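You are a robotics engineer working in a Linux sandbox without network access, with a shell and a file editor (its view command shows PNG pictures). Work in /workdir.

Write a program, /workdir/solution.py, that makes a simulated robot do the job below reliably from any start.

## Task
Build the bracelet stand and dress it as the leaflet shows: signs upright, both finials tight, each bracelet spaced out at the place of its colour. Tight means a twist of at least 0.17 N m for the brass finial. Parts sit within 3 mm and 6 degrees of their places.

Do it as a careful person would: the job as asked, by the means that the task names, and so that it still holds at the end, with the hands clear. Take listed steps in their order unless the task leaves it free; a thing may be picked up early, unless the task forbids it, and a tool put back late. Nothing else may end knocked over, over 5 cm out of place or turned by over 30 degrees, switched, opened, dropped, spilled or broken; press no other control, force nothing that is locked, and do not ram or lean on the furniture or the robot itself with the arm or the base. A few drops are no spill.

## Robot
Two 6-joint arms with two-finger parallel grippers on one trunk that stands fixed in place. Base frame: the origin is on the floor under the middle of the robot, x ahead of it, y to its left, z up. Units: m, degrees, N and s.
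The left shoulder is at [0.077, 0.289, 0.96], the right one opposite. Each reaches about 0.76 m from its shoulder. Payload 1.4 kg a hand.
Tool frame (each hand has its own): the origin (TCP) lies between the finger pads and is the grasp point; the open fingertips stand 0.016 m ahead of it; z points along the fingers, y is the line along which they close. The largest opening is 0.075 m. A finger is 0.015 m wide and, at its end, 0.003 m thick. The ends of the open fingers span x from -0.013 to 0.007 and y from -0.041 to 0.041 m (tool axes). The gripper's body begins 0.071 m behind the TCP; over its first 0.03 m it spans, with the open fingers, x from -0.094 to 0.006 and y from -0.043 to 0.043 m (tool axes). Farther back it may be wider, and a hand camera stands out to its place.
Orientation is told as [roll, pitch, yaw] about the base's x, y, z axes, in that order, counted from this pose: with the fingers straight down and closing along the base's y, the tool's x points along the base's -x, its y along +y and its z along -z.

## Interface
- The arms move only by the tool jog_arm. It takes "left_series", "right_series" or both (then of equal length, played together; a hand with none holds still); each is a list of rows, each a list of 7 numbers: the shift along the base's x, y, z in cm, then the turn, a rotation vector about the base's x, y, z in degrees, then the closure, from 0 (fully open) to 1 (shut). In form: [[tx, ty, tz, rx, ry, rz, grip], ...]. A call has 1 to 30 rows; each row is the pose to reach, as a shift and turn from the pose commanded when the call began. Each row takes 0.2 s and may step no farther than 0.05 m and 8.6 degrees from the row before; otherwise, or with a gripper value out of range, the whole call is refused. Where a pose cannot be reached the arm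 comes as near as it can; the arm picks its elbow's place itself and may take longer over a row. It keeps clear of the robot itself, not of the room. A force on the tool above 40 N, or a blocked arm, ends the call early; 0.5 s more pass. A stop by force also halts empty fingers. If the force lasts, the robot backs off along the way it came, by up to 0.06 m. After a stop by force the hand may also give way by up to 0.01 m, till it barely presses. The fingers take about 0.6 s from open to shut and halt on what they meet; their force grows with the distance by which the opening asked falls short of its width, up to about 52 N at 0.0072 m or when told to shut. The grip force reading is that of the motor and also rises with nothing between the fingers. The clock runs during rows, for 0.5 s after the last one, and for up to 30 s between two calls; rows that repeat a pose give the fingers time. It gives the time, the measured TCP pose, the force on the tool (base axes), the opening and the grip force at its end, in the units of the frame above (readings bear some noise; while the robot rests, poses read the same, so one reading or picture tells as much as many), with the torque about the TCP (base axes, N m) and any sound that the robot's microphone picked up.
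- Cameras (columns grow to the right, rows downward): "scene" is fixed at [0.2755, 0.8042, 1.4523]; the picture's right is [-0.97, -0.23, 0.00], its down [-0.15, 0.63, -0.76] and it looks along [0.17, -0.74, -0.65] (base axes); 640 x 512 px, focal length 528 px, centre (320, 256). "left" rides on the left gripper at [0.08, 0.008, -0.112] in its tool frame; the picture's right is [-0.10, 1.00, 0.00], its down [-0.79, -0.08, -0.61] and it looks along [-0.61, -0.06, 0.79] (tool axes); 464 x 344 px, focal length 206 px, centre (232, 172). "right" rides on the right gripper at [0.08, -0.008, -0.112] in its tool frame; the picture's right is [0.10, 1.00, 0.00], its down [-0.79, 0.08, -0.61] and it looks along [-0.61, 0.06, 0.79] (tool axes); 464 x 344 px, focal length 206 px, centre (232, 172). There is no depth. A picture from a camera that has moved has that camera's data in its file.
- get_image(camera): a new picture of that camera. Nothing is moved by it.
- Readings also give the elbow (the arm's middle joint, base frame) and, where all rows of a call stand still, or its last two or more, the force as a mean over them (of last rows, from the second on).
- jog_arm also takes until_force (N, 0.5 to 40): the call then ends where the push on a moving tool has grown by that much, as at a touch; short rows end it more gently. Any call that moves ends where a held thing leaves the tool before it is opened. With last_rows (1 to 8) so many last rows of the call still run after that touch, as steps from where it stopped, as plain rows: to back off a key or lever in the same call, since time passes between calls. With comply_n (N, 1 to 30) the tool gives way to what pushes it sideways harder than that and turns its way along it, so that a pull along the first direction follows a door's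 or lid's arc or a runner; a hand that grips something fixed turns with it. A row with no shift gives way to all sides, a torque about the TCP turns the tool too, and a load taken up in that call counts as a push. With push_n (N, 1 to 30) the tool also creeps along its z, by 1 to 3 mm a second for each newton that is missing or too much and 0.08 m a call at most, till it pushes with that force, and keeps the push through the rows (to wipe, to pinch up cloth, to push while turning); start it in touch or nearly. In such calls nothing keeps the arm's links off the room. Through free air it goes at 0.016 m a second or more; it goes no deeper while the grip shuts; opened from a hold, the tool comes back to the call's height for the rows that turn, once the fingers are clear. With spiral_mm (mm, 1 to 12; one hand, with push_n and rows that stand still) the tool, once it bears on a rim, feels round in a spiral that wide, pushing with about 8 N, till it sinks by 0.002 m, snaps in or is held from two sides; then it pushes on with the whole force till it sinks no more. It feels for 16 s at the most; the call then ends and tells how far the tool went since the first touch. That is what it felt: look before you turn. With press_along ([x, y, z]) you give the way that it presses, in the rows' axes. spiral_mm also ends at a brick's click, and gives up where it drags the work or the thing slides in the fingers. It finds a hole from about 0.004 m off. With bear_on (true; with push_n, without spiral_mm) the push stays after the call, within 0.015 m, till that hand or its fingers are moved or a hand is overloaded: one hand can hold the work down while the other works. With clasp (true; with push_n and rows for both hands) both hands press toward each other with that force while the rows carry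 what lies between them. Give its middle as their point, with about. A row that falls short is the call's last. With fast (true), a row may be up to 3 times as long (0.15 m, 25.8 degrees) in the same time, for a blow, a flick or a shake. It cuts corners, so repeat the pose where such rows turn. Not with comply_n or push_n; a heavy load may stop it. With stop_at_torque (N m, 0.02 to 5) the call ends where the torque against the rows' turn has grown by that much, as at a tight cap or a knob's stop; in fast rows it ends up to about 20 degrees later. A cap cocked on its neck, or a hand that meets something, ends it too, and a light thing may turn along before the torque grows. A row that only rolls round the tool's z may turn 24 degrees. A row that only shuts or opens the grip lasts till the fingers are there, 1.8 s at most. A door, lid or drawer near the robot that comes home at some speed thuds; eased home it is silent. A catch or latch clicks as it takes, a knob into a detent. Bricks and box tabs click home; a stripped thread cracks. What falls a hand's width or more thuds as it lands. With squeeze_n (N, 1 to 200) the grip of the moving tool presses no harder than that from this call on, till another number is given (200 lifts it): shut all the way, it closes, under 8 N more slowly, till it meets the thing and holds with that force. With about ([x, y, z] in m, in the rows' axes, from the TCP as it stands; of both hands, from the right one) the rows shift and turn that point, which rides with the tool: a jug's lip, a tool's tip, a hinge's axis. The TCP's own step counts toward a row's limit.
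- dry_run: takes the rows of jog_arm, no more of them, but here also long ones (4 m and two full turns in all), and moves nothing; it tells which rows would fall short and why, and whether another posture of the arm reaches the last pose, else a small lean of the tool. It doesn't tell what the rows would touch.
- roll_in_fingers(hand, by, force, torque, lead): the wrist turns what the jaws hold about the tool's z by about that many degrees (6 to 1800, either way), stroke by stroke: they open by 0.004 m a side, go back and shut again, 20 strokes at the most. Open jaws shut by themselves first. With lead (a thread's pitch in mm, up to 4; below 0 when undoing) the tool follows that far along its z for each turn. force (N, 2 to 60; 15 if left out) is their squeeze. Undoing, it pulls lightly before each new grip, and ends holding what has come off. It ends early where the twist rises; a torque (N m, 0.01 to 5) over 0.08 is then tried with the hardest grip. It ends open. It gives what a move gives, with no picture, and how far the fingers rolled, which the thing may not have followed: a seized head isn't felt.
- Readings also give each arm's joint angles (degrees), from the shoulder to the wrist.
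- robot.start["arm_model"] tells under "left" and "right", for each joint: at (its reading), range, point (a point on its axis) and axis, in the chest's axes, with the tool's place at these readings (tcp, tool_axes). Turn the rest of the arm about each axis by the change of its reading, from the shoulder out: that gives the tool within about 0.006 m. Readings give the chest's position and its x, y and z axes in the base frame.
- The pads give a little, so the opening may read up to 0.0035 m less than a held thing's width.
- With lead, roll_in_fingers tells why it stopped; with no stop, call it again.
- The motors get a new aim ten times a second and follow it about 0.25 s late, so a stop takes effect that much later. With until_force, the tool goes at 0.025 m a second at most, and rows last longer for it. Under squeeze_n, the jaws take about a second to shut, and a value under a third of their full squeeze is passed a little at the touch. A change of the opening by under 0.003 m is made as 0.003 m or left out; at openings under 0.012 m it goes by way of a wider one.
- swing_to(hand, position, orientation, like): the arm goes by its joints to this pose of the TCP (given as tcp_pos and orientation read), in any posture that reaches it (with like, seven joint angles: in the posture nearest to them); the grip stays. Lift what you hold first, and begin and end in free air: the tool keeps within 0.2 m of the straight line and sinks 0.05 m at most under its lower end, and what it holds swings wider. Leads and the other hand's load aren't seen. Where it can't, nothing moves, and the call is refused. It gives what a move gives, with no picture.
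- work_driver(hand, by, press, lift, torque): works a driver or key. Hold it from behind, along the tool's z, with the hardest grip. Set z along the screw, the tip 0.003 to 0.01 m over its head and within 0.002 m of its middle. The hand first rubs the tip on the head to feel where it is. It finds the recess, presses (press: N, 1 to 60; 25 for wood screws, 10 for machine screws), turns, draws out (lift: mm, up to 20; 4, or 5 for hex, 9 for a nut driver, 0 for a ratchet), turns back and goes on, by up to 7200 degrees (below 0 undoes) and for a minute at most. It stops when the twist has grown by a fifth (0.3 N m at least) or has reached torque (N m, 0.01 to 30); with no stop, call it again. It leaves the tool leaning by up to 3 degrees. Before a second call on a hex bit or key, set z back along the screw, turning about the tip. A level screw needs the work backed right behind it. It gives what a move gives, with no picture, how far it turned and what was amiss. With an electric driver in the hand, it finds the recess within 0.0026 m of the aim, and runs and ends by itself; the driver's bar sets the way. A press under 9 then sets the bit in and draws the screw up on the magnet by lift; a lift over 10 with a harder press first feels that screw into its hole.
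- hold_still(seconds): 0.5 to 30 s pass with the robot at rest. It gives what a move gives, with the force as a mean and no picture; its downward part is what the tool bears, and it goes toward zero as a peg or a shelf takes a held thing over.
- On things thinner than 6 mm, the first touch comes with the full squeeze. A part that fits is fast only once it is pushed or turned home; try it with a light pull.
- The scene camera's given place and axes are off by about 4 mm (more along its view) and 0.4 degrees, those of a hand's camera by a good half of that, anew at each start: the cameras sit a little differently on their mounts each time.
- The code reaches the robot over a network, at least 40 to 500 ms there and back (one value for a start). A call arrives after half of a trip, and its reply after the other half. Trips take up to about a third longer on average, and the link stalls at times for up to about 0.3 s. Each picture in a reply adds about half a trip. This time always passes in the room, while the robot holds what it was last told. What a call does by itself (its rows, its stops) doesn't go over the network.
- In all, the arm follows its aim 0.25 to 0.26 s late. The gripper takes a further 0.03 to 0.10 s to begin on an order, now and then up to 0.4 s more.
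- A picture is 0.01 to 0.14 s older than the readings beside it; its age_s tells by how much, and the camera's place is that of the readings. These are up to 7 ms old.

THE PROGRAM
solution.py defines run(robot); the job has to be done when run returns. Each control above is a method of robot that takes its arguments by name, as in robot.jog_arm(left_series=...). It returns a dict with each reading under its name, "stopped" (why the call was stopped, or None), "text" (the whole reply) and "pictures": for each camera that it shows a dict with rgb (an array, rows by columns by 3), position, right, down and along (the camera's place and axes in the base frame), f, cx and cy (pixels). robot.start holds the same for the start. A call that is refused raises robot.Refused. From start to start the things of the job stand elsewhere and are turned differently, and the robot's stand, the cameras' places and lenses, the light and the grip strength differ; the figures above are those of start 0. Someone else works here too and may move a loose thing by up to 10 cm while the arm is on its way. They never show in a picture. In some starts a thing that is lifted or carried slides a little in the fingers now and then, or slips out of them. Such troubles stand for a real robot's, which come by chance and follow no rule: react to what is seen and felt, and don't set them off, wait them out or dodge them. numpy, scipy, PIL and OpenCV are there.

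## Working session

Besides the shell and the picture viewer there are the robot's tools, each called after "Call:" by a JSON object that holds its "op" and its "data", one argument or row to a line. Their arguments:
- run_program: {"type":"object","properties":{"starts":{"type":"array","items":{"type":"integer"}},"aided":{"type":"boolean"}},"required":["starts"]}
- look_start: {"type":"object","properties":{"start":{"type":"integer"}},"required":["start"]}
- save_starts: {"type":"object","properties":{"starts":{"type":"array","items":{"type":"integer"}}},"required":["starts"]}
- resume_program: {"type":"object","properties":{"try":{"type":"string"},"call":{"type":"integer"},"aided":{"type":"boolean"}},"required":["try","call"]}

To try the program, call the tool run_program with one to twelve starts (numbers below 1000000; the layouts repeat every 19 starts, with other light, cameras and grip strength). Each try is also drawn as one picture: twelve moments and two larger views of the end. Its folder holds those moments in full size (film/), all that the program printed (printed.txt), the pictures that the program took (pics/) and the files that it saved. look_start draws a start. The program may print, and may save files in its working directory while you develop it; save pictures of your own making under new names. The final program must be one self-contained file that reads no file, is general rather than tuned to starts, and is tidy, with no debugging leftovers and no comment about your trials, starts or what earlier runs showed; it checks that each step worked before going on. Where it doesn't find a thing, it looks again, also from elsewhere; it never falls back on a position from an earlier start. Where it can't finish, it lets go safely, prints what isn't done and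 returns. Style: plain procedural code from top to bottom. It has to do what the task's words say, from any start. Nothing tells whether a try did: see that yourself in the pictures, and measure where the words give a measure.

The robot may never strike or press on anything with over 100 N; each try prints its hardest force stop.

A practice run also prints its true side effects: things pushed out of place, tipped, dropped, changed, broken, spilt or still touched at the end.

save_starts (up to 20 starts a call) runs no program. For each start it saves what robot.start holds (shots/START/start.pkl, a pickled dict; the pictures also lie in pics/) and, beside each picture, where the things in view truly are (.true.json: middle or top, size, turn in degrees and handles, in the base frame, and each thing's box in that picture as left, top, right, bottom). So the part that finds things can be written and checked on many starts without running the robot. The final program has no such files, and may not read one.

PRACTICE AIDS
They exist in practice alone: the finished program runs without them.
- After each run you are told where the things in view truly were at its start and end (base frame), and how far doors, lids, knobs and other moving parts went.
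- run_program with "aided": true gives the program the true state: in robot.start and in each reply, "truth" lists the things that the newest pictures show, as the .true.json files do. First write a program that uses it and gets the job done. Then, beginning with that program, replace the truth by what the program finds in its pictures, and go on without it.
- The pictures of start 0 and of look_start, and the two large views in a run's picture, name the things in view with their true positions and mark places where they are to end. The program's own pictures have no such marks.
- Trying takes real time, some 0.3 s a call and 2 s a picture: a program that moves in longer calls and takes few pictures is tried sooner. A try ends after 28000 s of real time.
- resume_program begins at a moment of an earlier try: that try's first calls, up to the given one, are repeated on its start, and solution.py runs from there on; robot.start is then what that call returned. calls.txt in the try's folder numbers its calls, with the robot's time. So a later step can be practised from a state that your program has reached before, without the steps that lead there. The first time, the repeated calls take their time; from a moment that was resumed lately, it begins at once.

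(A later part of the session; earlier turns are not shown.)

```bash
cd /workdir/dev; cat src/p9_carry.py src/pa_base.py
```

```text
# ---------------------------------------------------------------- picking up and carrying

DOWNWARD = np.array([0.0, 0, -1, 0, 0, 0])
# The ways in which a thing may slide and turn between the pads (mm and degrees; z is down).
SLIDES = np.array([[x, 0, z, 0, turn, 0] for x in range(-9, 10, 3) for z in range(-4, 19, 2) for turn in (-32, -22, -14, -8, -4, 0, 4, 8, 14, 22, 32)])


def holding():
    return next((hand for hand, arm in ARMS.items() if arm["held"]), None)


def held_pose(hand):
    return tool_of(hand) @ ARMS[hand]["hold"]


def carry(robot, hand, P, pace=0.012):
    glide(robot, hand, P @ inv(ARMS[hand]["hold"]), pace)


def press(robot, hand, poses, wrenches, point=(0, 0, 0)):
    """Lead the held thing through poses while a point of it bears with these forces and torques."""
    postures = joints_for(hand, poses @ inv(ARMS[hand]["hold"]))
    if not np.isfinite(postures).all():
        raise RuntimeError(f"out of the {hand} arm's reach")
    follow(robot, hand, postures, np.array([bearing(hand, q, wrench, put(P, [point])[0]) for q, wrench, P in zip(postures, wrenches, poses)]))


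def relax(robot, hand):
    """Stop pressing."""
    q = ARMS[hand]["q"]
    play(robot, hand, np.linspace(ARMS[hand]["aim"], q + lead(hand, q, 0), 4)[1:])


def sink(robot, hand, P, force):
    """Lead the held thing straight down to a pose and press it there. Gives how high (m) above that it stays."""
    start = held_pose(hand)
    parts = np.r_[eased(gap(start, P)[0], 0, 0.006), 1, 1]
    press(robot, hand, blend(start, P, parts), force * np.clip(3 * parts - 2, 0.3, 1)[:, None] * DOWNWARD)
    dbg("sunk", off(held_pose(hand), P))
    return (held_pose(hand) - P)[2, 3]


def view_with_load(hand, picture, *without):
    """The view of a picture just taken, in which what the hand holds covers its part."""
    held = ARMS[hand]["held"]
    load = [(THINGS[held]["kind"], held_pose(hand))] if held and held not in without else []
    return view_of(picture, eye_of(picture), covers(*without) + load)


def glance(robot, hand, *without):
    return view_with_load(hand, snap(robot, hand), *without)


def see_hold(hand, picture):
    """Check how the held thing sits in the fingers, and note it if it has slid, which is mostly downward."""
    if has_lost(hand):
        raise RuntimeError("it has left the fingers")
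    arm, views, down = ARMS[hand], [view_of(picture, camera_on(hand))], -tool_of(hand)[2, :3]
    kind, hold, pad = THINGS[arm["held"]]["kind"], arm["hold"], pose(rot([0, np.degrees(np.arctan2(down[0], down[2])), 0]), PAD[0])
    costs = np.array([0.025, 0, 0.004, 0, 0.006 + 0.006 * (0.03 / SHAPES[kind]["radius"]) ** 2, 0])
    likely = np.argsort(np.abs(SLIDES) @ costs - sum(likeness(kind, pad @ nudge(SLIDES) @ inv(pad) @ hold, views, 60)))
    guesses = pad @ nudge(np.vstack([np.arange(0, 17, 4)[:, None] * np.eye(6)[2], SLIDES[likely[:4]]])) @ inv(pad) @ hold
    fits = np.array([hold] + [refine(kind, T, views, [1, 0.3, 2.5, 0.4, 1.5, 1], 4, pad)[0] for T in guesses])
    slides = inv(pad) @ fits @ inv(hold) @ pad
    slides = np.c_[1000 * slides[:, :3, 3], turn_of(slides)]
    merits = [closeness(kind, T, views) for T in fits] - np.abs(slides) @ costs - np.minimum(np.arange(len(fits)), 2) * 0.07
    best = np.argmax(merits)
    dbg("hold", slides[best], merits[best], merits[0], arm["width"])
    arm["hold"] = fits[best]
    if slides[best, 2] > 4 or abs(slides[best, 4]) > 6:
        arm["grasp"] = (inv(arm["hold"]), *arm["grasp"][1:])


def take(robot, name, key, station, out=LIFT):
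    """Pick a thing up. Tells whether that worked; if not, the thing counts as lost."""
    hand, (_, P, back, (G, width, _)) = key[0], station
    thing, arm, opening = THINGS[name], ARMS[hand], min(width + 0.02, FULL_OPEN)
    thing["tried"].append(key)
    dbg("take", name, key, P[:3, 3], "tool z", (P @ G)[:3, 2])
    make_way(robot, hand)
    grip(robot, hand, opening)
    travel(robot, hand, joints_for(hand, moved(P @ G, back)))
    for part in (0.4, 0.0):
        seen, merit = track(thing["kind"], P, [glance(robot, hand, name)], [2.5, 2.5, 0.7, 0.3, 0.3, 3])
        dbg("seen", off(seen, P), merit)
        if merit < 0.3:
            break
        P = seen
        glide(robot, hand, moved(P @ G, part * back - 0.0015 * UP))
    else:
        if thing["rest"] != "upright" and (high := (tool_of(hand) - P @ G)[2, 3]) > 0:
            glide(robot, hand, moved(P @ G, -(0.003 + high) * UP), 0.004)
        dbg("at", err(hand, P @ G))
        grip(robot, hand, 0.0, HANDLING[thing["kind"]][3])
        dbg("width", arm["width"], width)
        if abs(arm["width"] - width) < min(0.004, 0.6 * width):
            hold = pose(inv(G)[:3, :3], np.where([1, 0, 1], (inv(tool_of(hand)) @ P)[:3, 3], inv(G)[:3, 3]))
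            arm["held"], arm["hold"], arm["grasp"], thing["state"] = name, hold, station[3], "held"
            glide(robot, hand, moved(tool_of(hand), out))
            see_hold(hand, snap(robot, hand))
            return True
        grip(robot, hand, opening)
    thing["state"] = "guessed"
    thing["missed"].append(middle_of(thing["kind"], P))
    glide(robot, hand, moved(P @ G, back))
    return False


def relocate(name, P, state):
    """Note the new pose of a thing, and of the parts that ride on it."""
    for rider in riders(name):
        THINGS[rider]["pose"] = P @ inv(THINGS[name]["pose"]) @ THINGS[rider]["pose"]
    THINGS[name].update(pose=P, state=state)


def let_go(robot, hand, P, back, spare, state):
    """Open the fingers on a thing that is at this pose, and draw them back."""
    arm = ARMS[hand]
    relax(robot, hand)
    relocate(arm["held"], P, state)
    arm["held"] = None
    grip(robot, hand, arm["width"] + spare)
    glide(robot, hand, moved(tool_of(hand), back))


def hook_for(name, way):
    """Where shut fingertips go to push a thing this way: into it if it lies open, else behind it."""
    thing = THINGS[name]
    points, middle = put(thing["pose"], SHAPES[thing["kind"]]["edges"][:, :3]), middle_of(thing["kind"], thing["pose"])
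    ahead = {("collar", "upright"): -0.003, ("bracelet", "lying"): 0.012}.get((thing["kind"], thing["rest"]), ((points - middle) @ way).min() - 0.014)
    place = middle + ahead * way
    return np.r_[place[:2], floor_at(place[None])]


def plan_rake(name, keep_clear):
    """The hand and the tool's way, down, along and up, by which a thing is pushed to where it can be picked up."""
    thing, close, plans = THINGS[name], ["table", *supports(name)[len(HOLDERS):]], []
    tools = np.array([downward(heading, tilt) @ spin(z=roll) for heading in range(-120, 121, 15)
                      for tilt in (-30, -15, 0, 15, 30, 45, 52, 58) for roll in (-105, -90, -45, 0, 45, 90, 105)])
    tips = put(tools, np.vstack([FINGER_POINTS[:6, :3], FINGER_POINTS[:6, :3] * [1, -1, 1]]))
    tools = moved(tools, np.c_[-tips.mean(1)[:, :2], 0.002 - tips[..., 2].min(1)])
    for step in [length * way for length in (0.05, 0.08, 0.13) for way in turns(2, 15)[:, :3, 0]]:
        poses, hook = line(thing["pose"], step, 8), hook_for(name, unit(step))
        points = put(poses, SHAPES[thing["kind"]]["edges"][:60, :3])
        room = room_round(points, 0.0, [name, "table"])
        if room.min() < min(room[0] - 0.002, 0.006) or not on_table(points[-1], 0.015).all() or hook[2] > points[0, :, 2].max() - 0.003:
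            continue
        picks = stations_later(name, poses[-1], grasps_of(name), keep_clear) if sweep_room(keep_clear, points[-1]).min() > 0.01 else {}
        if not picks and thing["rest"] != "leaning" and hook[2] == TABLE_Z:
            continue
        ways = moved(tools[:, None], hook + np.array([LIFT, LIFT / 2, 0 * step, step / 2, step, step + LIFT]))
        for hand in SIDE:
            q = joints_for(hand, ways)
            costs = strain(q).max(1)
            for k in np.argsort(costs)[:min(60, np.isfinite(costs).sum())]:
                if (room := arm_room(hand, q[k], 0.0, [name], close).min()) > 0.004 and arm_room(hand, q[k, 2], 0.0) > -0.004:
                    cost = costs[k] + 60 * max(0.015 - room, 0) + min([pick[0] for pick in picks.values()], default=5) + RANDOM.random()
                    plans.append((cost, hand, ways[k], poses[-1]))
                    break
    if not plans:
        raise RuntimeError("the " + name + " is out of reach")
    return min(plans, key=lambda plan: plan[0])[1:]


def rake(robot, name, keep_clear):
    """Push a thing that no grasp can take to a better place, where it is then looked for."""
    hand, tools, P = plan_rake(name, keep_clear)
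    thing = THINGS[name]
    dbg("rake", name, hand, thing["pose"][:2, 3], P[:2, 3], tools[0][:3, 2])
    make_way(robot, hand)
    grip(robot, hand, 0.0)
    travel(robot, hand, joints_for(hand, tools[0]))
    seen, merit = track(thing["kind"], thing["pose"], [glance(robot, hand, name)], [2.5, 2.5, 0.7, 0.3, 0.3, 3])
    dbg("seen", off(seen, thing["pose"]), merit)
    thing["state"] = "guessed"
    if merit > 0.3:
        for T, lower in zip(tools[[1, 2, 4, 5]], (0, 0.002, 0.001, 0)):
            glide(robot, hand, moved(T, (seen - thing["pose"])[:3, 3] * [1, 1, 0] - lower * UP), 0.006)
            dbg("raking", err(hand, T))
        thing["pose"] = P


def park(robot, name, wanted, keep_clear):
    """Put a thing elsewhere on the table, so that one of the wanted grasps can take it."""
    holder = holding()
    picks = {(holder, 0): (0, None, None, ARMS[holder]["grasp"])} if holder else picks_of(name, grasps_of(name))
    if not picks:
        return rake(robot, name, keep_clear)
    (hand, g), (_, P, back, _), rest = plan_parking(name, picks, wanted, keep_clear)
    dbg("park", name, hand, g, rest, P[:2, 3])
    if holder or take(robot, name, (hand, g), picks[hand, g]):
        travel(robot, hand, joints_for(hand, moved(P, LIFT) @ inv(ARMS[hand]["hold"])))
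        see_hold(hand, snap(robot, hand))
        carry(robot, hand, moved(P, -0.003 * UP), 0.006)
        dbg("down", off(held_pose(hand), P))
        THINGS[name]["rest"] = rest
        let_go(robot, hand, moved(P, (held_pose(hand) - P)[:3, 3] * [1, 1, 0]), back, 0.02, "loose" if rest else "guessed")


# ---------------------------------------------------------------- finding lost things

# The merit of a find at which the search for a thing ends.
SURELY = 0.48


def straight_below(name, views):
    """The likeliest pose of a thing that has stayed where it was, or has dropped straight into a slot or onto a post or bar."""
    kind, start = THINGS[name]["kind"], THINGS[name]["pose"]
    poses = line(start, min(TABLE_Z - start[2, 3], 0) * UP, 60)
    near = best_views(views, start)
    T, merit = settle_on(kind, poses[np.argmax(sum(likeness(kind, poses, near)))], near, [3] * 6)
    return merit, "caught", T


def inspect(robot, name, rest, T, views):
    """Look at a possible find from near by. Gives its merit, the way it lies and its pose."""
    thing, kind = THINGS[name], THINGS[name]["kind"]
    centre, distance = middle_of(kind, T), 0.19 + 0.5 * SHAPES[kind]["radius"]
    views += circle(robot, nearer_hand(centre), centre, distance, 3)
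    near = best_views(views, pose(p=centre))
    fits = search(kind, near, RESTS[kind], centre, 0.02)
    if kind != "base":
        starts = [T] + [fit[2] for fit in sorted(fits, key=lambda fit: -fit[0])[:2]]
        fits += [(merit, "leaning", T) for T, merit in [fit_freely(kind, T, near) for T in starts]]
    if rest == "caught":
        fits.append(straight_below(name, near))
    dbg("   fits", *[f"{fit[1]} {fit[0]:.2f}" for fit in sorted(fits, key=lambda fit: -fit[0])[:4]])
    merit, rest, T = max(fits, key=lambda fit: fit[0] + 0.06 * (fit[1] in RESTS[kind]), default=(0, rest, T))
    if kind == "bracelet":
        hues = hues_of(T, near)
        merit -= max(hues.values()) - hues[name.split()[0]]
    if kind in SLOT_Y and rest in ("lying", "leaning"):
        T = print_up(T, near)
    return merit - 0.08 * sum(np.linalg.norm(place - middle_of(kind, T)) < 0.012 for place in thing["missed"]), rest, T


def overlook(robot):
    """Views of the whole table from high up."""
    views = []
    for hand in SIDE:
        make_way(robot, hand)
        for place in SURVEY:
            if load_room(hand, posture(hand, *place)) > 0.02:
                travel(robot, hand, posture(hand, *place))
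                views.append(glance(robot, hand))
    return views


def find_again(robot, name):
    """Look for a thing that isn't where it was: round that place first, then all over the table."""
    thing, kind = THINGS[name], THINGS[name]["kind"]
    centre = np.r_[middle_of(kind, thing["pose"])[:2], TABLE_Z + 0.02]
    views, finds = circle(robot, nearer_hand(centre), centre, 0.32, 3), []
    for stage in ("near", "everywhere", "odd spots"):
        if stage == "near":
            found = search(kind, views, RESTS[kind], centre, 0.13) + ([straight_below(name, views)] if views and kind != "base" else [])
        elif stage == "everywhere":
            views += overlook(robot)
            found = find(kind, views, RESTS[kind]) + search(kind, views, RESTS[kind], THINGS["base"]["pose"][:3, 3], 0.14)
        else:
            found = [(0.3, "leaning", moved(spin(), spot)) for spot in odd_spots(views)[:4]]
        fresh = lambda T: all(np.linalg.norm(middle_of(kind, T) - middle_of(kind, find[2])) > 0.025 for find in finds)
        budget = len(finds) + 3
        for merit, rest, T in sorted(found, key=lambda entry: -entry[0]):
            if merit > 0.2 and fresh(T) and len(finds) < budget and max([find[0] for find in finds], default=0) < SURELY:
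                finds.append(inspect(robot, name, rest, T, views))
                dbg("candidate", name, merit, rest, middle_of(kind, T), "->", *finds[-1][:2], middle_of(kind, finds[-1][2]))
        if max([find[0] for find in finds], default=0) >= SURELY:
            break
    merit, rest, T = max(finds, key=lambda find: find[0], default=(0, None, None))
    if merit < 0.33:
        raise LookupError("the " + name + " is nowhere to be seen")
    thing["rest"] = rest
    relocate(name, T, "loose")
    dbg("FOUND", name)


def is_all_known():
    return all(thing["state"] != "guessed" for thing in THINGS.values())


def has_lost(hand):
    return ARMS[hand]["width"] < 0.0012


def recover(robot, searching=True):
    """Note a thing that has left the fingers, let go of what is gripped but not carried, and look for all that is lost."""
    for hand, arm in ARMS.items():
        if arm["held"] == "base":
            let_go(robot, hand, on_plan(plan_of(held_pose(hand))), LIFT, 0.014, "guessed")
        elif arm["held"] and has_lost(hand):
            dbg("LOST", arm["held"], held_pose(hand)[:3, 3])
            THINGS[arm["held"]].update(pose=held_pose(hand), state="guessed")
            arm["held"] = None
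        elif not arm["held"] and arm["grip"] == 1 and arm["width"] > 0.005:
            grip(robot, hand, arm["width"] + 0.016)
    for name in [name for name, thing in THINGS.items() if thing["state"] == "guessed" and searching]:
        find_again(robot, name)


# ---------------------------------------------------------------- sliding the base to face the robot

BASE_HALF = np.array([0.104, 0.102])
# The base is held by the wall between a socket and its rear or front face.
BASE_GRASPS = [grasp for x, width in ((90.25, 27.5), (-72.25, 63.5)) for yaw in (90, -90)
               for grasp in pinches(shift(x=x / 1000) @ spin(z=yaw), 0, -7, (-30, -15, 0, 15, 30), width)]
BASE_DRAG, BASE_GYRATION = 5.5, 0.15
# The stretches of x in which the base is stood: near for building on it, far for signs that are held with much tilt.
NEAR, FAR = (0.36, 0.41), (0.465, 0.5)


def on_plan(rows):
    """Poses of the base for rows of x, y and yaw."""
    rows = np.asarray(rows, float)
    return pose(rot(rows[..., 2:] * UP), rows * [1, 1, 0] + (TABLE_Z + 0.028) * UP)


def plan_of(T):
    return np.r_[T[:2, 3], yaw_of(T)]


def slide_rows(corners, step):
    """Rows of x, y and yaw that pass through these corners, about a step apart."""
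    legs = [np.linspace(a, b, int(np.linalg.norm((b - a) * [1, 1, 0.002]) / step) + 2)[1:] for a, b in zip(corners, corners[1:])]
    return np.vstack([corners[0], *legs])


def sweep_room(rows, points):
    """The least distance of each point from the base on its way."""
    over = np.abs(put(inv(on_plan(rows)), points)[..., :2]) - BASE_HALF
    return (np.linalg.norm(np.maximum(over, 0), axis=-1) + np.minimum(over.max(-1), 0)).min(0)


def places_in(stretch):
    """Plan rows at which the base stands in a stretch, facing the robot and well on the table."""
    return [np.array([max(x, TABLE[0, 0] + 0.112), y, 0]) for x in np.linspace(*stretch, 6) for y in np.linspace(-0.06, 0.06, 13)]


def stands_in(stretch):
    misses = np.abs(np.array(places_in(stretch)) - plan_of(THINGS["base"]["pose"]))
    return (misses < [0.02, 0.015, 5]).all(1).any()


def plan_slide(stretch):
    """A way for the base into a stretch: a shift, a turn and a shift. Gives its rows and the parts that lie in that way."""
    start = plan_of(THINGS["base"]["pose"])
    names = [name for name in THINGS if name not in built() + ["trunk"]]
    outlines = [put(THINGS[name]["pose"], SHAPES[THINGS[name]["kind"]]["edges"][:, :3]) for name in names]
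    outlines = [points[np.argsort(points[:, 2] > TABLE_Z + 0.05, kind="stable")[:80]] for points in outlines]
    firsts, points = np.cumsum([0] + [len(points) for points in outlines[:-1]]), np.vstack(outlines)
    kinds = np.array([THINGS[name]["kind"] for name in names])
    movable = np.isin(kinds, ["bar", "collar", "finial", "bracelet"])
    asked = np.minimum(np.minimum.reduceat(sweep_room([start], points), firsts) - 0.002, 0.012)
    lack = lambda rows: np.maximum(asked - np.minimum.reduceat(sweep_room(rows, points), firsts), 0)
    price = lambda rows: np.where(movable, lack(rows) > 0.004, lack(rows) * np.where(kinds == "tray", 150, 400)).sum() + 0.01 * len(rows)
    goal = min(places_in(stretch), key=lambda goal: price([goal]) + 40 * max(goal[0] - stretch[0] - 0.01, 0) + 300 * goal[1] ** 2 + np.hypot(*(goal - start)[:2]))
    pivots = [start[:2]] + [goal[:2] + [x, y] for x in np.arange(0, 0.15, 0.015) for y in np.arange(-0.06, 0.08, 0.015)]
    ways = [[start, np.r_[pivot, start[2]], np.r_[pivot, 0], goal] for pivot in pivots] if abs(start[2]) > 15 else [[start, goal]]
    rows = slide_rows(min(ways, key=lambda corners: price(slide_rows(corners, 0.025))), 0.005)
    dbg("slide", start, goal, {n: round(1000 * v) for n, v in zip(names, lack(rows)) if v > 0})
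    return rows, [name for name, hit in zip(names, movable & (lack(rows) > 0.004)) if hit]


def best_stroke(rows):
    """The (hand, grasp) that takes the base farthest along these rows, and for how many rows."""
    strokes = []
    for hand in SIDE:
        for g, (G, width, price) in enumerate(BASE_GRASPS):
            tools = on_plan(rows) @ G
            q, above = joints_for(hand, tools), joints_for(hand, moved(tools, LIFT))
            costs = np.maximum(strain(q), strain(above))
            count = np.argmin(np.r_[costs < 1.5, False])
            count = np.argmin(np.r_[arm_room(hand, q[:count], width + 0.016, built()) > 0.008, False])
            if count > 1 and arm_room(hand, q[0], width + 0.016, ["base"]) > 0.003:
                strokes.append((count - 15 * (costs[:count].mean() + price) - 3 * THINGS["base"]["tried"].count((hand, g)), (hand, g), count))
    if not strokes:
        raise RuntimeError("no hold on the base")
    return max(strokes)[1:]


def drag_wrenches(rows):
    """The force and torque that keep the base sliding along these rows."""
    twists = unit(np.gradient(rows, axis=0) * [1, 1, np.radians(BASE_GYRATION)]) * BASE_DRAG
    return twists @ np.array([[1, 0, 0, 0, 0, 0], [0, 1, 0, 0, 0, 0], [0, 0, 0, 0, 0, BASE_GYRATION]])


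def see_base(robot, hand):
    """Fit the base anew from where the hand is; if it isn't there, it counts as lost."""
    T, merit = track("base", THINGS["base"]["pose"], [glance(robot, hand, "base")], [4, 4, 1, 0.3, 0.3, 2])
    dbg("base", (plan_of(T) - plan_of(THINGS["base"]["pose"])) * [1000, 1000, 1], round(merit, 2))
    if merit < 0.35:
        THINGS["base"]["state"] = "guessed"
        raise RuntimeError("it isn't where it was")
    relocate("base", on_plan(plan_of(T)), "loose")
    return T


def stroke_base(robot, rows):
    """Take the base by a wall and slide it along as many of these rows as one hand can."""
    (hand, g), count = best_stroke(rows)
    (G, width, _), arm, base = BASE_GRASPS[g], ARMS[hand], THINGS["base"]
    base["tried"].append((hand, g))
    make_way(robot, hand)
    grip(robot, hand, width + 0.016)
    travel(robot, hand, joints_for(hand, moved(base["pose"] @ G, LIFT)))
    B = see_base(robot, hand)
    glide(robot, hand, moved(B @ G, 0.012 * UP))
    glide(robot, hand, moved(B @ G, -0.002 * UP), 0.006)
    dbg("at", err(hand, B @ G), hand, width, count, len(rows))
    grip(robot, hand, 0.0)
    dbg("width", arm["width"], width)
    if abs(arm["width"] - width) > 0.004:
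        raise RuntimeError("its wall isn't between the fingers")
    arm["held"], arm["hold"], base["state"] = "base", inv(tool_of(hand)) @ B, "held"
    path = rows[:count] + (plan_of(B) - rows[0]) * [1, 1, 0] * np.linspace(1, 0, count)[:, None]
    level = B @ inv(on_plan(plan_of(B)))
    for part in np.array_split(np.arange(count), count // 12 + 1):
        press(robot, hand, level @ on_plan(path[part]), drag_wrenches(path)[part] + 2 * DOWNWARD)
        dbg("lag", off(held_pose(hand), level @ on_plan(path[part[-1]])))
    let_go(robot, hand, on_plan(plan_of(held_pose(hand))), LIFT, 0.014, "loose")
    see_base(robot, hand)


def any_fitting(name):
    """All the grasps by which a thing is fitted, as stations."""
    return {key: (0, None, None, grasp) for key, grasp in grasps_of(name, True).items()}


def put_aside(robot, name, rows):
    park(robot, name, any_fitting(name), rows)


def clear_round(robot):
    """Move away the parts that no hand could get at once the bars are on."""
    rows = [plan_of(THINGS["base"]["pose"])]
    for name in [name for name, thing in THINGS.items() if thing["kind"] in ("bracelet", "finial", "bar") and name not in built()]:
        for _ in range(4):
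            try:
                recover(robot)
                P = THINGS[name]["pose"]
                if holding():
                    put_aside(robot, ARMS[holding()]["held"], rows)
                elif sweep_room(rows, P[None, :3, 3]) < 0.15 and not stations_later(name, P, grasps_of(name), rows):
                    put_aside(robot, name, rows)
                else:
                    break
            except mishaps(robot) as trouble:
                print(f"{name}: {trouble}")


def place_base(robot, stretch):
    """Slide the base into a stretch and turn its front to the robot, after clearing its way."""
    for _ in range(20):
        try:
            recover(robot)
            if stands_in(stretch) and not holding():
                return
            dbg("MARK", "face")
            rows, in_the_way = plan_slide(stretch)
            for name in [ARMS[holding()]["held"]] if holding() else in_the_way:
                if is_all_known():
                    put_aside(robot, name, rows[::-4][::-1])
            if is_all_known() and not holding():
                stroke_base(robot, rows)
        except mishaps(robot) as trouble:
            print(f"base: {trouble}")
    raise LookupError("the base didn't slide into place")
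```

```bash
cd /workdir/dev; cat src/pb_fit.py src/pc_screw.py
```

```text
# ---------------------------------------------------------------- fitting parts together

# How a kind goes in: the corner that leads (mm), and along x and y: the tilt toward it, how far aside of its mate it comes down (mm)
# and the force (N) with which it then slides up to it. The last two are negative where the held part has the hole.
ENTRIES = {"sign": ((2, 27, -27), (14, 8), (1.2, 2.5, 0), (1.1, 1.4, 0)), "post": ((10, 10, 0), (8, 8), (3.5, 3.5, 0), (1, 1, 0)),
           "collar": ((11, 11, -4.5), (9, 9), (-2, -2, 0), (-1.2, -1.2, 0)), "bar": ((7.5, 7.5, -23), (8, 8), (-2.5, -2.5, 0), (-1.4, -1.4, 0)),
           "finial": ((2, 2, -11), (11, 11), (-1.8, -1.8, 0), (-1, -1, 0))}
WAYS = np.array([[1, 1, 0], [1, -1, 0], [-1, 1, 0], [-1, -1, 0]])
# A post leans in its socket by this share of its height before it resists.
POST_PLAY = 0.045
# The entry in stages: rows; shares of the way aside and of the mate's play; height (mm); shares of both tilts; shares of both
# sideways forces; and the downward force (N).
ENTRY_STAGES = [(0, 1, 0, 4, 1, 1, 0, 0, 0), (4, 1, 0, -3, 1, 1, 0, 0, 0), (2, 1, 0, -3, 1, 1, 0, 0, 2.5),
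                (4, -0.3, -1, -3, 1, 1, 1.2, 1.2, 2.5), (2, -0.3, -1, -4, 1, 1, 1.2, 1.2, 2.5),
                (5, -0.3, -1, -4, 0, 1, 1, 1.8, 2), (1, -0.3, -1, -4, 0, 1, 1, 1.8, 2),
                (6, -0.3, -1, -5, 0, 0, 0.7, 1.3, 2.5), (3, 0, -0.3, -6, 0, 0, 0.2, 0.3, 3.5)]


def stages(*keys):
    """Values, one a row, that go evenly from each key (rows, values...) to the next."""
    keys = np.array(keys, float)
    return np.stack([np.interp(np.arange(1, keys[:, 0].sum() + 1), np.cumsum(keys[:, 0]), column) for column in keys[:, 1:].T], -1)


def entry_poses(entry, mouth, way):
    """Poses of a part about the mouth of its place, row by row, the forces on its leading corner, and that corner."""
    corner, (along, across), aside, force, play = entry
    rows, corner = stages(*ENTRY_STAGES), (way + UP) * corner / 1000
    places = rows[:, 2:3] * UP + (rows[:, 1:2] * play - rows[:, :1] * aside) * way
    tilts = pose(rot(rows[:, [4, 3, 3]] * [-way[1] * across, way[0] * along, 0]))
    forces = (rows[:, [5, 6, 6]] * force * way) @ mouth[:3, :3].T - rows[:, 7:] * UP
    return mouth @ pose(p=corner + places / 1000) @ tilts @ pose(p=-corner), forces, corner


def best_ways(hand, entry, mouth, post):
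    """The corners toward which the held part can be tilted, first the one with the most room."""
    costs = []
    for way in WAYS:
        poses = entry_poses(entry, mouth, way)[0][::3]
        q = joints_for(hand, poses @ inv(ARMS[hand]["hold"]))
        room = min(arm_room(hand, q, ARMS[hand]["width"], [post]).min(), thing_room(THINGS[ARMS[hand]["held"]]["kind"], poses, [post or "base"]).min())
        costs.append(strain(q).max() + 100 * max(0.015 - room, 0) if room > 0 else np.inf)
    dbg("ways", np.array(costs))
    return [WAYS[k] for k in np.argsort(costs) if np.isfinite(costs[k])]


def catch(robot, hand, entry, mouth, way):
    """Dip one corner into its mate, slide up to it and straighten, first one way and then the other.
    Gives how deep (m) the part then is."""
    poses, forces, corner = entry_poses(entry, mouth, way)
    carry(robot, hand, poses[0], 0.008)
    dbg("catch", way[:2], (put(inv(mouth) @ held_pose(hand), [corner])[0] - corner) * 1000)
    for part in np.split(np.arange(len(poses)), [6, 12, 18]):
        press(robot, hand, poses[part], np.c_[forces, 0 * forces][part], corner)
        reached = put(inv(mouth) @ held_pose(hand), [corner])[0] - corner
        dbg("   ..", reached * 1000, turn_of(inv(mouth) @ held_pose(hand)))
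        if (reached * way * np.sign(entry[3])).max() > 0.007 + entry[4] / 1000:
            return 0.0
    return -reached[2]


def entry_for(step):
    """A kind's entry, widened by how far (mm) its post leans at that height."""
    corner, tilts, aside, force = ENTRIES[step["family"]]
    play = POST_PLAY * (SHAFT[step["post"]] + TENON * (step["family"] != "collar")) if step["post"] else 0
    return corner, tilts, np.array(aside) - play / 2 * (step["family"] != "finial"), force, play


def anchor(robot, hand, mate, picture=None):
    """The pose that takes a part of the stand from where it is noted to where this hand's camera sees it.
    The base stands in for a part that is hidden; if neither is there, the base counts as lost."""
    picture, thing, base = picture or snap(robot, hand), THINGS[mate], THINGS["base"]["pose"]
    if ARMS[hand]["held"]:
        see_hold(hand, picture)
    view = view_with_load(hand, picture, mate, "base")
    seen, share, count, _ = refine("base", base, [view], [3, 3, 2, 0.5, 0.5, 1], 5)
    offset, merit = seen @ inv(base) if share > 0.6 else np.eye(4), 0.0
    dbg("base", off(offset @ thing["pose"], thing["pose"]), share, count)
    if mate != "base":
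        seen, merit = track(thing["kind"], offset @ thing["pose"], [view], [2, 2, 1, 1, 1, 1.5])
        dbg("mate", off(seen @ shift(z=SHAFT.get(mate, 0) / 1000), thing["pose"] @ shift(z=SHAFT.get(mate, 0) / 1000)), merit)
        offset = seen @ inv(thing["pose"]) if merit > 0.4 else offset
    if count > 25 and share < 0.3 and merit < 0.25:
        THINGS["base"]["state"] = "guessed"
        raise RuntimeError("the base isn't where it was")
    return offset


def enter_mouth(robot, hand, goal, step):
    """Lead the held part into or over its mate, by another corner at each try. Gives how deep (m) it then is."""
    entry, mouth = entry_for(step), goal @ shift(z=step["depth"])
    if not (ways := best_ways(hand, entry, mouth, step["post"])):
        raise RuntimeError("no room to tilt it")
    if step["post"]:
        carry(robot, hand, mouth @ shift(z=0.004), 0.008)
    return catch(robot, hand, entry, mouth, ways[step["attempt"] % len(ways)])


def insert(robot, hand, P, step, mate):
    """Set a sign or post into the base, or a collar or bar over its post. Tells whether it went home.
    One that has slid in the fingers unseen seems to stay high, so later tries allow for that."""
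    goal = anchor(robot, hand, mate) @ P
    return enter_mouth(robot, hand, goal, step) > 0.006 and sink(robot, hand, goal, 5) < (0.016 if step["attempt"] > 1 else 0.003)


def withdraw(robot, hand, step):
    """Take the held part straight off its place, if it is there."""
    base, now = THINGS["base"]["pose"], held_pose(hand)
    place, out = (base @ step["place"])[:3, 3], base[:3, :3] @ step["out"]
    left = (place + out - now[:3, 3]) @ unit(out)
    if 0.002 < left < np.linalg.norm(out) + 0.03 and np.linalg.norm(np.cross(place - now[:3, 3], unit(out))) < 0.03:
        relax(robot, hand)
        if step["family"] == "bracelet":
            carry(robot, hand, now := moved(now, (place[2] - now[2, 3]) * UP), 0.006)
        carry(robot, hand, moved(now, left * unit(out)), 0.006)


def hang(robot, hand, P, step, mate):
    """Lower a bracelet onto its bar, and again with a corrected aim till it is at its place."""
    along, bias = THINGS["base"]["pose"][:3, :3] @ unit(step["out"]), 0.0
    for left in range(6)[::-1]:
        goal = anchor(robot, hand, mate) @ P
        carry(robot, hand, moved(goal, -bias * along - SAG - 0.001 * UP), 0.004)
        miss = (held_pose(hand) - goal)[:3, 3] @ along
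        dbg("hung", off(held_pose(hand), goal), bias * 1000)
        if abs(miss) < 0.0008 or not left:
            break
        bias += 0.7 * miss
        carry(robot, hand, moved(goal, 0.012 * along), 0.005)


def thread(robot, hand, P, step, mate):
    """Pass a bracelet over the end of its bar and along to its place. Tells whether it went on."""
    out, goal = THINGS["base"]["pose"][:3, :3] @ step["out"], anchor(robot, hand, mate) @ P
    carry(robot, hand, moved(goal, out - 0.008 * unit(out)), 0.008)
    dbg("mouth", off(held_pose(hand), moved(goal, out)))
    carry(robot, hand, moved(goal, 0.012 * unit(out)), 0.008)
    if (held_pose(hand) - goal)[:3, 3] @ unit(out) > 0.018:
        return False
    hang(robot, hand, P, step, mate)
    return True


# ---------------------------------------------------------------- screwing a finial on

TURNING_GRASP = pinches(spin(), 0, -8, (35,), 24)[0]
THREAD_LENGTH, THREAD_PITCH = 0.0053, 0.0008
# The twist asked for, and the most that the joints' friction adds to its reading (N m).
TIGHT, TWIST_FRICTION = 0.17, 0.1


def is_fast(robot, hand, mate):
    """Try with a light pull whether the held finial is on its thread: then it hardly rises, or its bar rises with it."""
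    relax(robot, hand)
    start, bar = held_pose(hand), anchor(robot, hand, mate) @ THINGS[mate]["pose"]
    carry(robot, hand, moved(start, 0.011 * UP), 0.004)
    views, lift = [glance(robot, hand, mate)], held_pose(hand) @ inv(start)
    stayed, rose = [closeness("bar", refine("bar", T, views, [1, 1, 0.5, 1, 1, 1], 3)[0], views) for T in (bar, lift @ bar)]
    dbg("pull", off(held_pose(hand), start), stayed, rose)
    if fast := (held_pose(hand) - start)[2, 3] < 0.004 or rose > max(stayed + 0.08, 0.4):
        sink(robot, hand, start, 4)
    return fast


def set_on_stud(robot, hand, P, step, mate):
    """Set a finial on its stud. Tells whether the thread took it; one that drops right down belongs on the other post."""
    goal, finial = anchor(robot, hand, mate) @ P, THINGS[ARMS[hand]["held"]]
    height = sink(robot, hand, goal, 3) if enter_mouth(robot, hand, goal, step) > 0.002 else step["depth"]
    if abs(height - THREAD_LENGTH) < 0.002 or is_fast(robot, hand, mate):
        return True
    if height < THREAD_LENGTH:
        finial["misfit"] = step["post"]
    return False


def about_stud(goal, height, yaws):
    """Poses of a finial that stands so high above its place, at these turns."""
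    return moved(goal @ pose(rot(np.asarray(yaws, float)[:, None] * UP)), height * UP)


def stroke_of(hand, goal, name, mate):
    """The longest run of turns, clockwise from above, through which the hand can follow a finial."""
    yaws = np.arange(180, -181, -5)
    q = joints_for(hand, about_stud(goal, 0.0, yaws) @ TURNING_GRASP[0])
    fine = np.maximum(strain(q), strain(joints_for(hand, about_stud(goal, 0.045, yaws) @ TURNING_GRASP[0]))) < 1.1
    fine[fine] = arm_room(hand, q[fine], 0.04, [name], [mate]) > 0.006
    run = max(np.split(np.arange(len(yaws)), np.nonzero(~fine)[0]), key=len)
    return yaws[run[fine[run]]]


def turn_on_stud(robot, hand, goal, turns, yaw, force=0.0):
    """Turn the hand about the stud to that yaw, bearing down with that force on a finial that has had so many turns."""
    now, height = yaw_of(inv(goal) @ held_pose(hand)), max(THREAD_LENGTH - THREAD_PITCH * turns, 0) + 0.0005
    yaws = np.linspace(now, yaw, int(abs(yaw - now) / 6.5) + 3)[1:]
    press(robot, hand, about_stud(goal, height, yaws), np.tile(force * DOWNWARD, (len(yaws), 1)), (0, 0, -0.011))


def tighten(robot, step, mate):
    """Screw a finial down, stroke by stroke, till it has twice resisted with more than the twist that is asked for."""
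    finial, P = THINGS[step["by"]], THINGS["base"]["pose"] @ step["place"]
    hand, yaws = max([(hand, stroke_of(hand, P, step["by"], mate)) for hand in SIDE], key=lambda stroke: len(stroke[1]))
    if len(yaws) < 8:
        raise RuntimeError("no room to turn it")
    arm, stops, resisted = ARMS[hand], np.linspace(yaws[0], yaws[-1], len(yaws) // 12 + 2), 0
    dbg("tighten", hand, stops)
    make_way(robot, hand)
    grip(robot, hand, 0.04)
    travel(robot, hand, joints_for(hand, about_stud(P, 0.045, stops)[0] @ TURNING_GRASP[0]))
    goal, arm["hold"] = anchor(robot, hand, mate) @ P, inv(TURNING_GRASP[0])
    carry(robot, hand, about_stud(goal, THREAD_LENGTH, stops)[0], 0.006)
    while resisted < 2:
        turn_on_stud(robot, hand, goal, step["turns"], stops[0])
        grip(robot, hand, 0.0, 45)
        if abs(arm["width"] - 0.024) > 0.004:
            finial["state"] = "guessed"
            grip(robot, hand, 0.04)
            glide(robot, hand, moved(tool_of(hand), LIFT))
            raise RuntimeError("it isn't between the fingers")
        if step["turns"] > 13:
            step["turns"] = 6.0
            if not is_fast(robot, hand, mate):
                finial.update(state="held", misfit=step["post"])
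                arm["held"], arm["grasp"] = step["by"], TURNING_GRASP
                glide(robot, hand, moved(tool_of(hand), LIFT / 2))
            raise RuntimeError("it doesn't get tight")
        for start, stop in zip(stops, stops[1:]) if step["turns"] > 4.5 else [stops[[0, -1]]]:
            if resisted < 2:
                step["turns"] += (start - stop) / 360
                turn_on_stud(robot, hand, goal, step["turns"], stop, 1)
                resisted += step["turns"] > 5.5 and arm["twist"] > TIGHT + TWIST_FRICTION
                dbg("   turn", step["turns"], off(held_pose(hand), about_stud(goal, 0, [stop])[0]), arm["twist"])
        relax(robot, hand)
        grip(robot, hand, 0.04)
    glide(robot, hand, moved(tool_of(hand), LIFT))
```

```bash
cd /workdir/dev; cat src/pd_job.py; cat hooks.py full.py skip.py
```

```text
# ---------------------------------------------------------------- the job

def built():
    return ["base"] + [name for name, thing in THINGS.items() if thing["state"] == "placed"]


def spare_for(step):
    return 0.007 if step["family"] == "sign" else 0.016


def mate_of(step):
    P = THINGS["base"]["pose"] @ step["place"]
    return min((name for name in built() if THINGS[name]["kind"] == step["mate"]), key=lambda name: gap(THINGS[name]["pose"], P)[0])


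def stations_on_stand(name, step, grasps):
    base = THINGS["base"]["pose"]
    return stations(name, base @ step["place"], grasps, base[:3, :3] @ step["out"], spare_for(step), built())


def suits(name, step):
    thing = THINGS[name]
    return step["part"] in (name, thing["kind"]) and thing["state"] != "placed" and thing.get("misfit", "") != step["post"]


def best_pick(step):
    """The part that is fetched for a step, the (hand, grasp) that serves both to pick it up and to fit it, if there is one,
    and its stations where it lies and on the stand."""
    options = []
    for name in [name for name in THINGS if suits(name, step)]:
        wanted = stations_on_stand(name, step, grasps_of(name, True))
        picks = picks_of(name, usable(wanted))
        key, cost = cheapest(picks, wanted)
        options.append((min(cost, 100) + 100 * (not wanted), name, key, picks, wanted))
    return min(options, key=lambda option: option[0])[1:]


def stretch_for(step, todo):
    """Where the base has to stand for a step."""
    base = THINGS["base"]
    if step["family"] != "sign" or stands_in(FAR):
        return FAR if step["family"] == "sign" else NEAR
    now = base["pose"]
    relocate("base", now if stands_in(NEAR) else on_plan(places_in(NEAR)[6]), "loose")
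    fine = all(best_pick(other)[1] for other in todo if other["family"] == "sign")
    relocate("base", now, "loose")
    return NEAR if fine else FAR


def fetch(robot, step):
    """Pick up a part for this step with a grasp that also serves at its place, or make such a grasp possible."""
    name, key, picks, wanted = best_pick(step)
    if not wanted:
        raise RuntimeError("no hand can put it in its place")
    if key:
        take(robot, name, key, picks[key])
    else:
        park(robot, name, wanted, [plan_of(THINGS["base"]["pose"])])


def try_fit(robot, hand, P, step):
    """One try at fitting the held part. Tells whether it worked."""
    fit = {"bracelet": thread, "finial": set_on_stud}.get(step["family"], insert)
    try:
        return fit(robot, hand, P, step, mate_of(step))
    except mishaps(robot) as trouble:
        if has_lost(hand) or not is_all_known():
            raise
        print(f"{step['part']}: {trouble}")
        return fit is set_on_stud and is_fast(robot, hand, mate_of(step))


def deliver(robot, hand, step):
    """Take the held part to its place and fit it, or put it down if it is held amiss."""
    arm, name, base = ARMS[hand], ARMS[hand]["held"], THINGS["base"]["pose"]
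    for step["attempt"] in range(7):
        withdraw(robot, hand, step)
        if step["attempt"] == 6 or not suits(name, step) or not (found := stations_on_stand(name, step, {(hand, 0): arm["grasp"]})):
            break
        _, P, back, _ = found[hand, 0]
        travel(robot, hand, joints_for(hand, moved(P, base[:3, :3] @ step["out"]) @ inv(arm["hold"])))
        dbg("MARK", "hover " + step["part"], hand, P, back)
        if try_fit(robot, hand, P, step):
            step.update(by=name, turns=0.0)
            return let_go(robot, hand, moved(P, -SAG * (step["family"] == "bracelet")), back, spare_for(step), "placed")
    if suits(name, step) or not step["attempt"]:
        park(robot, name, stations_on_stand(name, step, grasps_of(name, True)) or any_fitting(name), [plan_of(base)])


def rehang(robot, step):
    """Take a bracelet that hangs beside its place, and hang it anew."""
    name, place = step["by"], THINGS["base"]["pose"] @ step["place"]
    if not (found := stations(name, THINGS[name]["pose"], grasps_of(name, True), SAG, 0.01, built())):
        raise RuntimeError("no hand can shift it")
    key = min(found, key=lambda key: found[key][0])
    if take(robot, name, key, found[key], SAG):
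        P = min(place @ HANDLING["bracelet"][2], key=lambda P: gap(P, held_pose(key[0]))[1])
        hang(robot, key[0], P, step, mate_of(step))
        let_go(robot, key[0], moved(P, -SAG), found[key][2], 0.01, "placed")


def miss_of(step, T):
    """How far (m) a part at this pose is from its place, in that place's axes; a bracelet's x runs along its bar."""
    return (inv(THINGS["base"]["pose"] @ step["place"]) @ T)[:3, 3] + SAG * (step["family"] == "bracelet")


def is_seated(step, T):
    """Whether a part at this pose is in its place; for a bracelet, anywhere on its half of the bar will do."""
    slack = {"bracelet": [0.085, 0.01, 0.007], "finial": [0.009, 0.009, 0.008], "bar": [0.009, 0.009, 0.003]}
    return (np.abs(miss_of(step, T)) < slack.get(step["family"], [0.004, 0.004, 0.003])).all()


def review(steps):
    """Open the steps whose part is no longer placed, and count a part as placed that has dropped into its place."""
    for step in steps:
        if step["by"] and THINGS[step["by"]]["state"] != "placed":
            step["by"] = None
        if not step["by"] and not any(suits(name, step) for name in THINGS):
            for thing in THINGS.values():
                thing.pop("misfit", None)
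        for name, thing in THINGS.items():
            if not step["by"] and suits(name, step) and thing["state"] == "loose" and is_seated(step, thing["pose"]):
                step["by"], thing["state"] = name, "placed"


def see_part(robot, step):
    """The pose of a placed part, seen from where the nearer hand is or else from other sides; None if it isn't there."""
    name, views = step["by"], []
    thing, hand = THINGS[name], min(SIDE, key=lambda hand: gap(tool_of(hand), THINGS[name]["pose"])[0])
    centre, spread = middle_of(thing["kind"], thing["pose"]), [4, 1.5, 0.5, 1, 1, 2] if step["family"] == "bracelet" else [2] * 6
    for again in range(3):
        near = not again and np.linalg.norm(tool_of(hand)[:3, 3] - centre) < 0.13 and not step["done"]
        hand = hand if near else nearer_hand(centre)
        if view := glance(robot, hand) if near else look_at(robot, hand, centre, 0.19, views, [name]):
            views.append(view)
            offset = anchor(robot, hand, mate_of(step), view["picture"])
            axes = offset @ pose((THINGS["base"]["pose"] @ step["place"])[:3, :3], centre)
            seen, merit = track(thing["kind"], offset @ thing["pose"], [view_with_load(hand, view["picture"], name)], spread, axes)
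            dbg("CHECK", name, 1000 * miss_of(step, inv(offset) @ seen), turn_of(inv(offset @ thing["pose"]) @ seen), merit)
            if merit > 0.36 and is_seated(step, inv(offset) @ seen):
                return inv(offset) @ seen
    return None


def is_in_place(robot, step):
    """Look whether a part is where it belongs. A bracelet that hangs beside its place is shifted, and then looked at again."""
    name, seen = step["by"], see_part(robot, step)
    dbg("TRUE", step)
    if seen is None:
        THINGS[name]["state"] = "guessed"
        find_again(robot, name)
        review([step])
        return bool(step["by"]) and step["family"] != "bracelet"
    if step["family"] == "bracelet" and abs(miss_of(step, seen)[0]) > (0.002 if step["done"] else 0.0016):
        THINGS[name]["pose"], step["done"] = seen, False
        rehang(robot, step)
        return False
    return True


def next_step(todo):
    """The first step that is open; of those that the leaflet shows together, one that is begun goes first."""
    held = holding() and ARMS[holding()]["held"]
    begun = lambda step: step["by"] or held and suits(held, step)
    return next((step for step in todo if step["family"] == todo[0]["family"] != "bracelet" and begun(step)), todo[0])


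def make_ready(robot, step, todo):
    """Stand the base where a step needs it as long as it can be gripped, and clear the room round it before the first bar."""
    kinds = [THINGS[name]["kind"] for name in built()]
    if not set(kinds) & set(POSTS):
        place_base(robot, stretch_for(step, todo))
    if step["family"] == "bar" and "bar" not in kinds:
        clear_round(robot)


def advance(robot, step, todo):
    """Do the next thing that a step needs. Tells whether the step is then done."""
    if not step["by"] and not holding():
        make_ready(robot, step, todo)
    if not step["by"] and not holding() and is_all_known():
        fetch(robot, step)
    if not step["by"] and holding():
        deliver(robot, holding(), step)
    if step["by"] and step["family"] == "finial":
        tighten(robot, step, mate_of(step))
    return bool(step["by"]) and is_in_place(robot, step)


def assemble(robot, todo):
    """Work through the steps, with further tries after any mishap; those that are done leave the list."""
    tries = 0
    while todo and (tries := tries + 1) <= 16:
        dbg("MARK", "step " + todo[0]["part"], todo)
        try:
            recover(robot)
            review(todo)
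            if advance(robot, step := next_step(todo), todo):
                step["done"], tries = True, 0
                todo[:] = [other for other in todo if other is not step]
        except mishaps(robot) as trouble:
            print(f"{todo[0]['part']}: {trouble}")


def stand_clear(robot, todo):
    """Put down what is still held, and take both arms away from the stand."""
    for _ in range(4):
        try:
            recover(robot, False)
            if hand := holding():
                for step in todo[:1]:
                    withdraw(robot, hand, step)
                put_aside(robot, ARMS[hand]["held"], [plan_of(THINGS["base"]["pose"])])
            for hand in SIDE:
                make_way(robot, hand)
            return
        except mishaps(robot) as trouble:
            print(trouble)
    if hand := holding():
        grip(robot, hand, FULL_OPEN)


def run(robot):
    steps = leaflet_steps()
    todo = list(steps)
    for arm in ARMS.values():
        arm.update(grip=0.0, held=None)
    note(robot.start)
    try:
        for hand in SIDE:
            swing(robot, hand, posture(hand, *SURVEY[0]))
        look_round(robot)
        assemble(robot, todo)
        if not todo:
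            todo += sorted((step for step in steps if step["family"] == "bracelet"), key=lambda step: step["place"][1, 3] > 0)
            assemble(robot, todo)
    except (LookupError, *mishaps(robot)) as trouble:
        print(trouble)
    stand_clear(robot, todo)
    print("Not done: " + ", ".join(step["part"] for step in todo) if todo else "The stand is built and dressed.")

# ---- dev hooks
import pickle,time as _time,traceback
np.set_printoptions(precision=2,suppress=True,linewidth=200)
LOG={'shots':[],'calls':[],'marks':[]}; TRUTH={}
def spy(robot):
    class Spy:
        Refused=robot.Refused; start=robot.start
        def get_image(self,camera):
            r=robot.get_image(camera=camera); p=dict(r['pictures'][camera]); p['cam']=camera; del p['rgb']
            if camera in ARMS:
                a=ARMS[camera]; p.update(w=a['width'],way=np.copy(a['way']),held=a.get('held'),hold=a.get('hold'),things={n:dict(t) for n,t in THINGS.items()},arm={k:a[k] for k in('errors','mount','cast') if k in a})
            p['truth']=r.get('truth'); p['call']=len(LOG['calls']); TRUTH['now']=r.get('truth'); [TRUTH.update(base=pose(rot([0,0,t['yaw']+90]),t['centre'][:2]+[.768])) for t in r.get('truth') or [] if 'base' in t['name']]; LOG['shots'].append(p); LOG['calls'].append(('pic',camera)); return r
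        def __getattr__(self,n):
            def f(**k):
                r=getattr(robot,n)(**k); LOG['calls'].append((n,{a:b for a,b in k.items() if 'series' not in a},{a:b for a,b in r.items() if a not in('pictures','truth')},k.get('left_series',k.get('right_series')),{h:np.copy(ARMS[h].get('aim')) for h in SIDE})); TRUTH['reply']=r; return r
            return f
    return Spy()
def dump():
    pickle.dump(LOG,open('log.pkl','wb'))
def begin(robot):
    for arm in ARMS.values(): arm.update(grip=0.0,held=None)
    note(robot.start)
    for hand in SIDE: swing(robot,hand,posture(hand,*SURVEY[0]))
def err(hand,T):
    D=tool_of(hand); return np.r_[(D-T)[:3,3]*1000,turn_of(D@inv(T))]
import copy; cv2.setNumThreads(1)
def state():
    return copy.deepcopy({'things':THINGS,'table':TABLE,'arms':ARMS})
def mark(name):
    LOG['marks'].append((name,len(LOG['calls']),state()))
def restore(st,robot):
    THINGS.clear(); THINGS.update(st['things']); TABLE[:]=st['table']
    for h in SIDE: ARMS[h].clear(); ARMS[h].update(st['arms'][h])
    for t in THINGS.values(): t.setdefault('tried',[]); t.setdefault('missed',[])
    note(robot.start) if 'left_tcp_pos' in robot.start else None

def resume(robot,s=None,file=None):
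    st=pickle.load(open(file,'rb')) if file else pickle.load(open('/workdir/dev/worlds.pkl','rb'))[s][2]
    restore(st,robot)
def wrench(hand):
    r=TRUTH['reply']; return np.r_[r[hand+'_wrist_force'],r[hand+'_torque']]
def off(A,B): return np.r_[(A-B)[:3,3]*1000,turn_of(A@inv(B))]
def fmt(x):
    if isinstance(x,np.ndarray): return '['+' '.join(('%.1f' if np.abs(x).max(initial=0)>1 or x.size>3 else '%.3f')%v for v in x.ravel())+']'
    return '%.4g'%x if isinstance(x,(float,np.floating)) else str(x)
def true_miss(step):
    ts=TRUTH.get('now') or []
    B=TRUTH.get('base')
    if not ts or B is None: return
    key={'bar':'velvet'}.get(step['family'],step['family']); want=step['place'][:3,3]-SAG*(key=='bracelet')+UP*({'short post':.063,'tall post':.106}.get(step['part'],0))
    c=[(put(inv(B),[t['centre']])[0]-want,t) for t in ts if key in t['name']]
    if c:
        d,t=min(c,key=lambda e:np.linalg.norm(e[0])); print('  TRUE',step['part'],fmt(d*1000),'yaw %.0f tilt %s'%(wrap(t['yaw']-yaw_of(B),90),t['tilt']))
def dbg(*a):
    if a[0]=='TRUE': true_miss(a[1])
    elif a[0]=='FOUND': true_found(a[1])
    elif a[0]=='MARK': LOG['marks'].append((a[1],len(LOG['calls']),state(),copy.deepcopy(a[2:]))); print('@',len(LOG['marks'])-1,a[1],'call',len(LOG['calls']),'shot',len(LOG['shots']),'cpu',round(_time.process_time()),flush=True)
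    else: print(' ',*map(fmt,a))
def tr(robot,h,*keys):
    for t in robot.get_image(camera=h).get('truth') or []:
        if any(k in t['name'] for k in keys) and np.hypot(*(np.array(t['centre'])-THINGS['base']['pose'][:3,3])[:2])<.17: print('   T',t['name'],t['centre'],t['yaw'],t['tilt'])
def flatten():
    for n,t in THINGS.items():
        if t['kind'] in('collar','finial') and t['state']=='loose': t['pose'][2,3]=TABLE_Z+RESTS[t['kind']]['upright'][0][2,3]
def from_mark(robot):
    st=pickle.load(open('/tmp/mark.pkl','rb')); restore(st[2],robot); return st[3] if len(st)>3 else None

def true_found(name):
    t=THINGS[name]; m=middle_of(t['kind'],t['pose']); key={'bar':'velvet'}.get(t['kind'],t['kind'].split()[-1]); B=TRUTH.get('base')
    W=THINGS['base']['pose']@inv(B) if B is not None and name!='base' else np.eye(4)
    c=[(put(W,[x['centre']])[0]-m,x) for x in TRUTH.get('now') or [] if key in x['name']]
    o='  FOUND %s %s %s axes x %s z %s'%(name,t['rest'],fmt(m),fmt(t['pose'][:3,0]),fmt(t['pose'][:3,2]))
    if c: d,x=min(c,key=lambda e:np.linalg.norm(e[0])); o+=' TRUE off %s yaw %s tilt %s'%(fmt(d*1000),x['yaw'],x['tilt'])
    print(o,flush=True)
def skip_look(robot):
    """state after look_round for starts 0-18, recognised by the arms' first readings"""
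    ids=pickle.load(open('/workdir/dev/ids.pkl','rb')); me=np.r_[robot.start['left_tcp_pos'],robot.start['right_tcp_pos']]
    s=min(ids,key=lambda s:np.abs(ids[s]-me).max()); assert np.abs(ids[s]-me).max()<.002
    begin(robot); now={h:{k:ARMS[h][k] for k in('q','way','width','aim','grip','held','twist')} for h in SIDE}
    st=copy.deepcopy(pickle.load(open('/workdir/dev/worlds.pkl','rb'))[s][2]); THINGS.clear(); THINGS.update(st['things']); TABLE[:]=st['table']
    for h in SIDE: ARMS[h].update(st['arms'][h]); ARMS[h].update(now[h])
    for t in THINGS.values():
        t.update(tried=[],missed=[])
        if t['kind'] in HANDLING: set_down(t)
    return s
def inject(chance,seed,most=1):
    """drop what is carried, now and then"""
    global travel
    plain,rng,count=travel,np.random.default_rng(seed),{}
    def travel(robot,hand,goal):
        global follow
        name=ARMS[hand]['held']
        if not name or np.abs(goal-ARMS[hand]['q']).max()<10 or count.get(name,0)>=most or rng.random()>chance: return plain(robot,hand,goal)
        count[name]=count.get(name,0)+1; real=follow
        follow=lambda robot,hand,postures: real(robot,hand,postures[:max(2,int(len(postures)*rng.uniform(.1,.95)))])
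        try: plain(robot,hand,goal)
        finally: follow=real
        grip(robot,hand,ARMS[hand]['width']+.01); grip(robot,hand,0.); raise RuntimeError('INJECTED drop of '+name)
_say=print
def print(*a,**k):
    with open('dbg.txt','a') as f: _say(*a,file=f)
    if str(a[0]).startswith(('END','Not done','The stand')): _say(*a)
_run=run
def run(robot):
    robot=spy(robot)
    try: _run(robot)
    except Exception: print(traceback.format_exc(limit=-4)); print("END crash")
    print('END calls',len(LOG['calls']),'cpu',round(_time.process_time())); dump()
_run=run
def run(robot):
    global look_round
    robot=spy(robot)
    def look_round(robot):
        s=skip_look(robot)
        if CHANCE: inject(CHANCE,s+SEED)
    try: _run(robot)
    except Exception: print(traceback.format_exc(limit=-4)); print('END crash')
    print('END calls',len(LOG['calls']),'cpu',round(_time.process_time())); dump()
CHANCE,SEED=0,0
```

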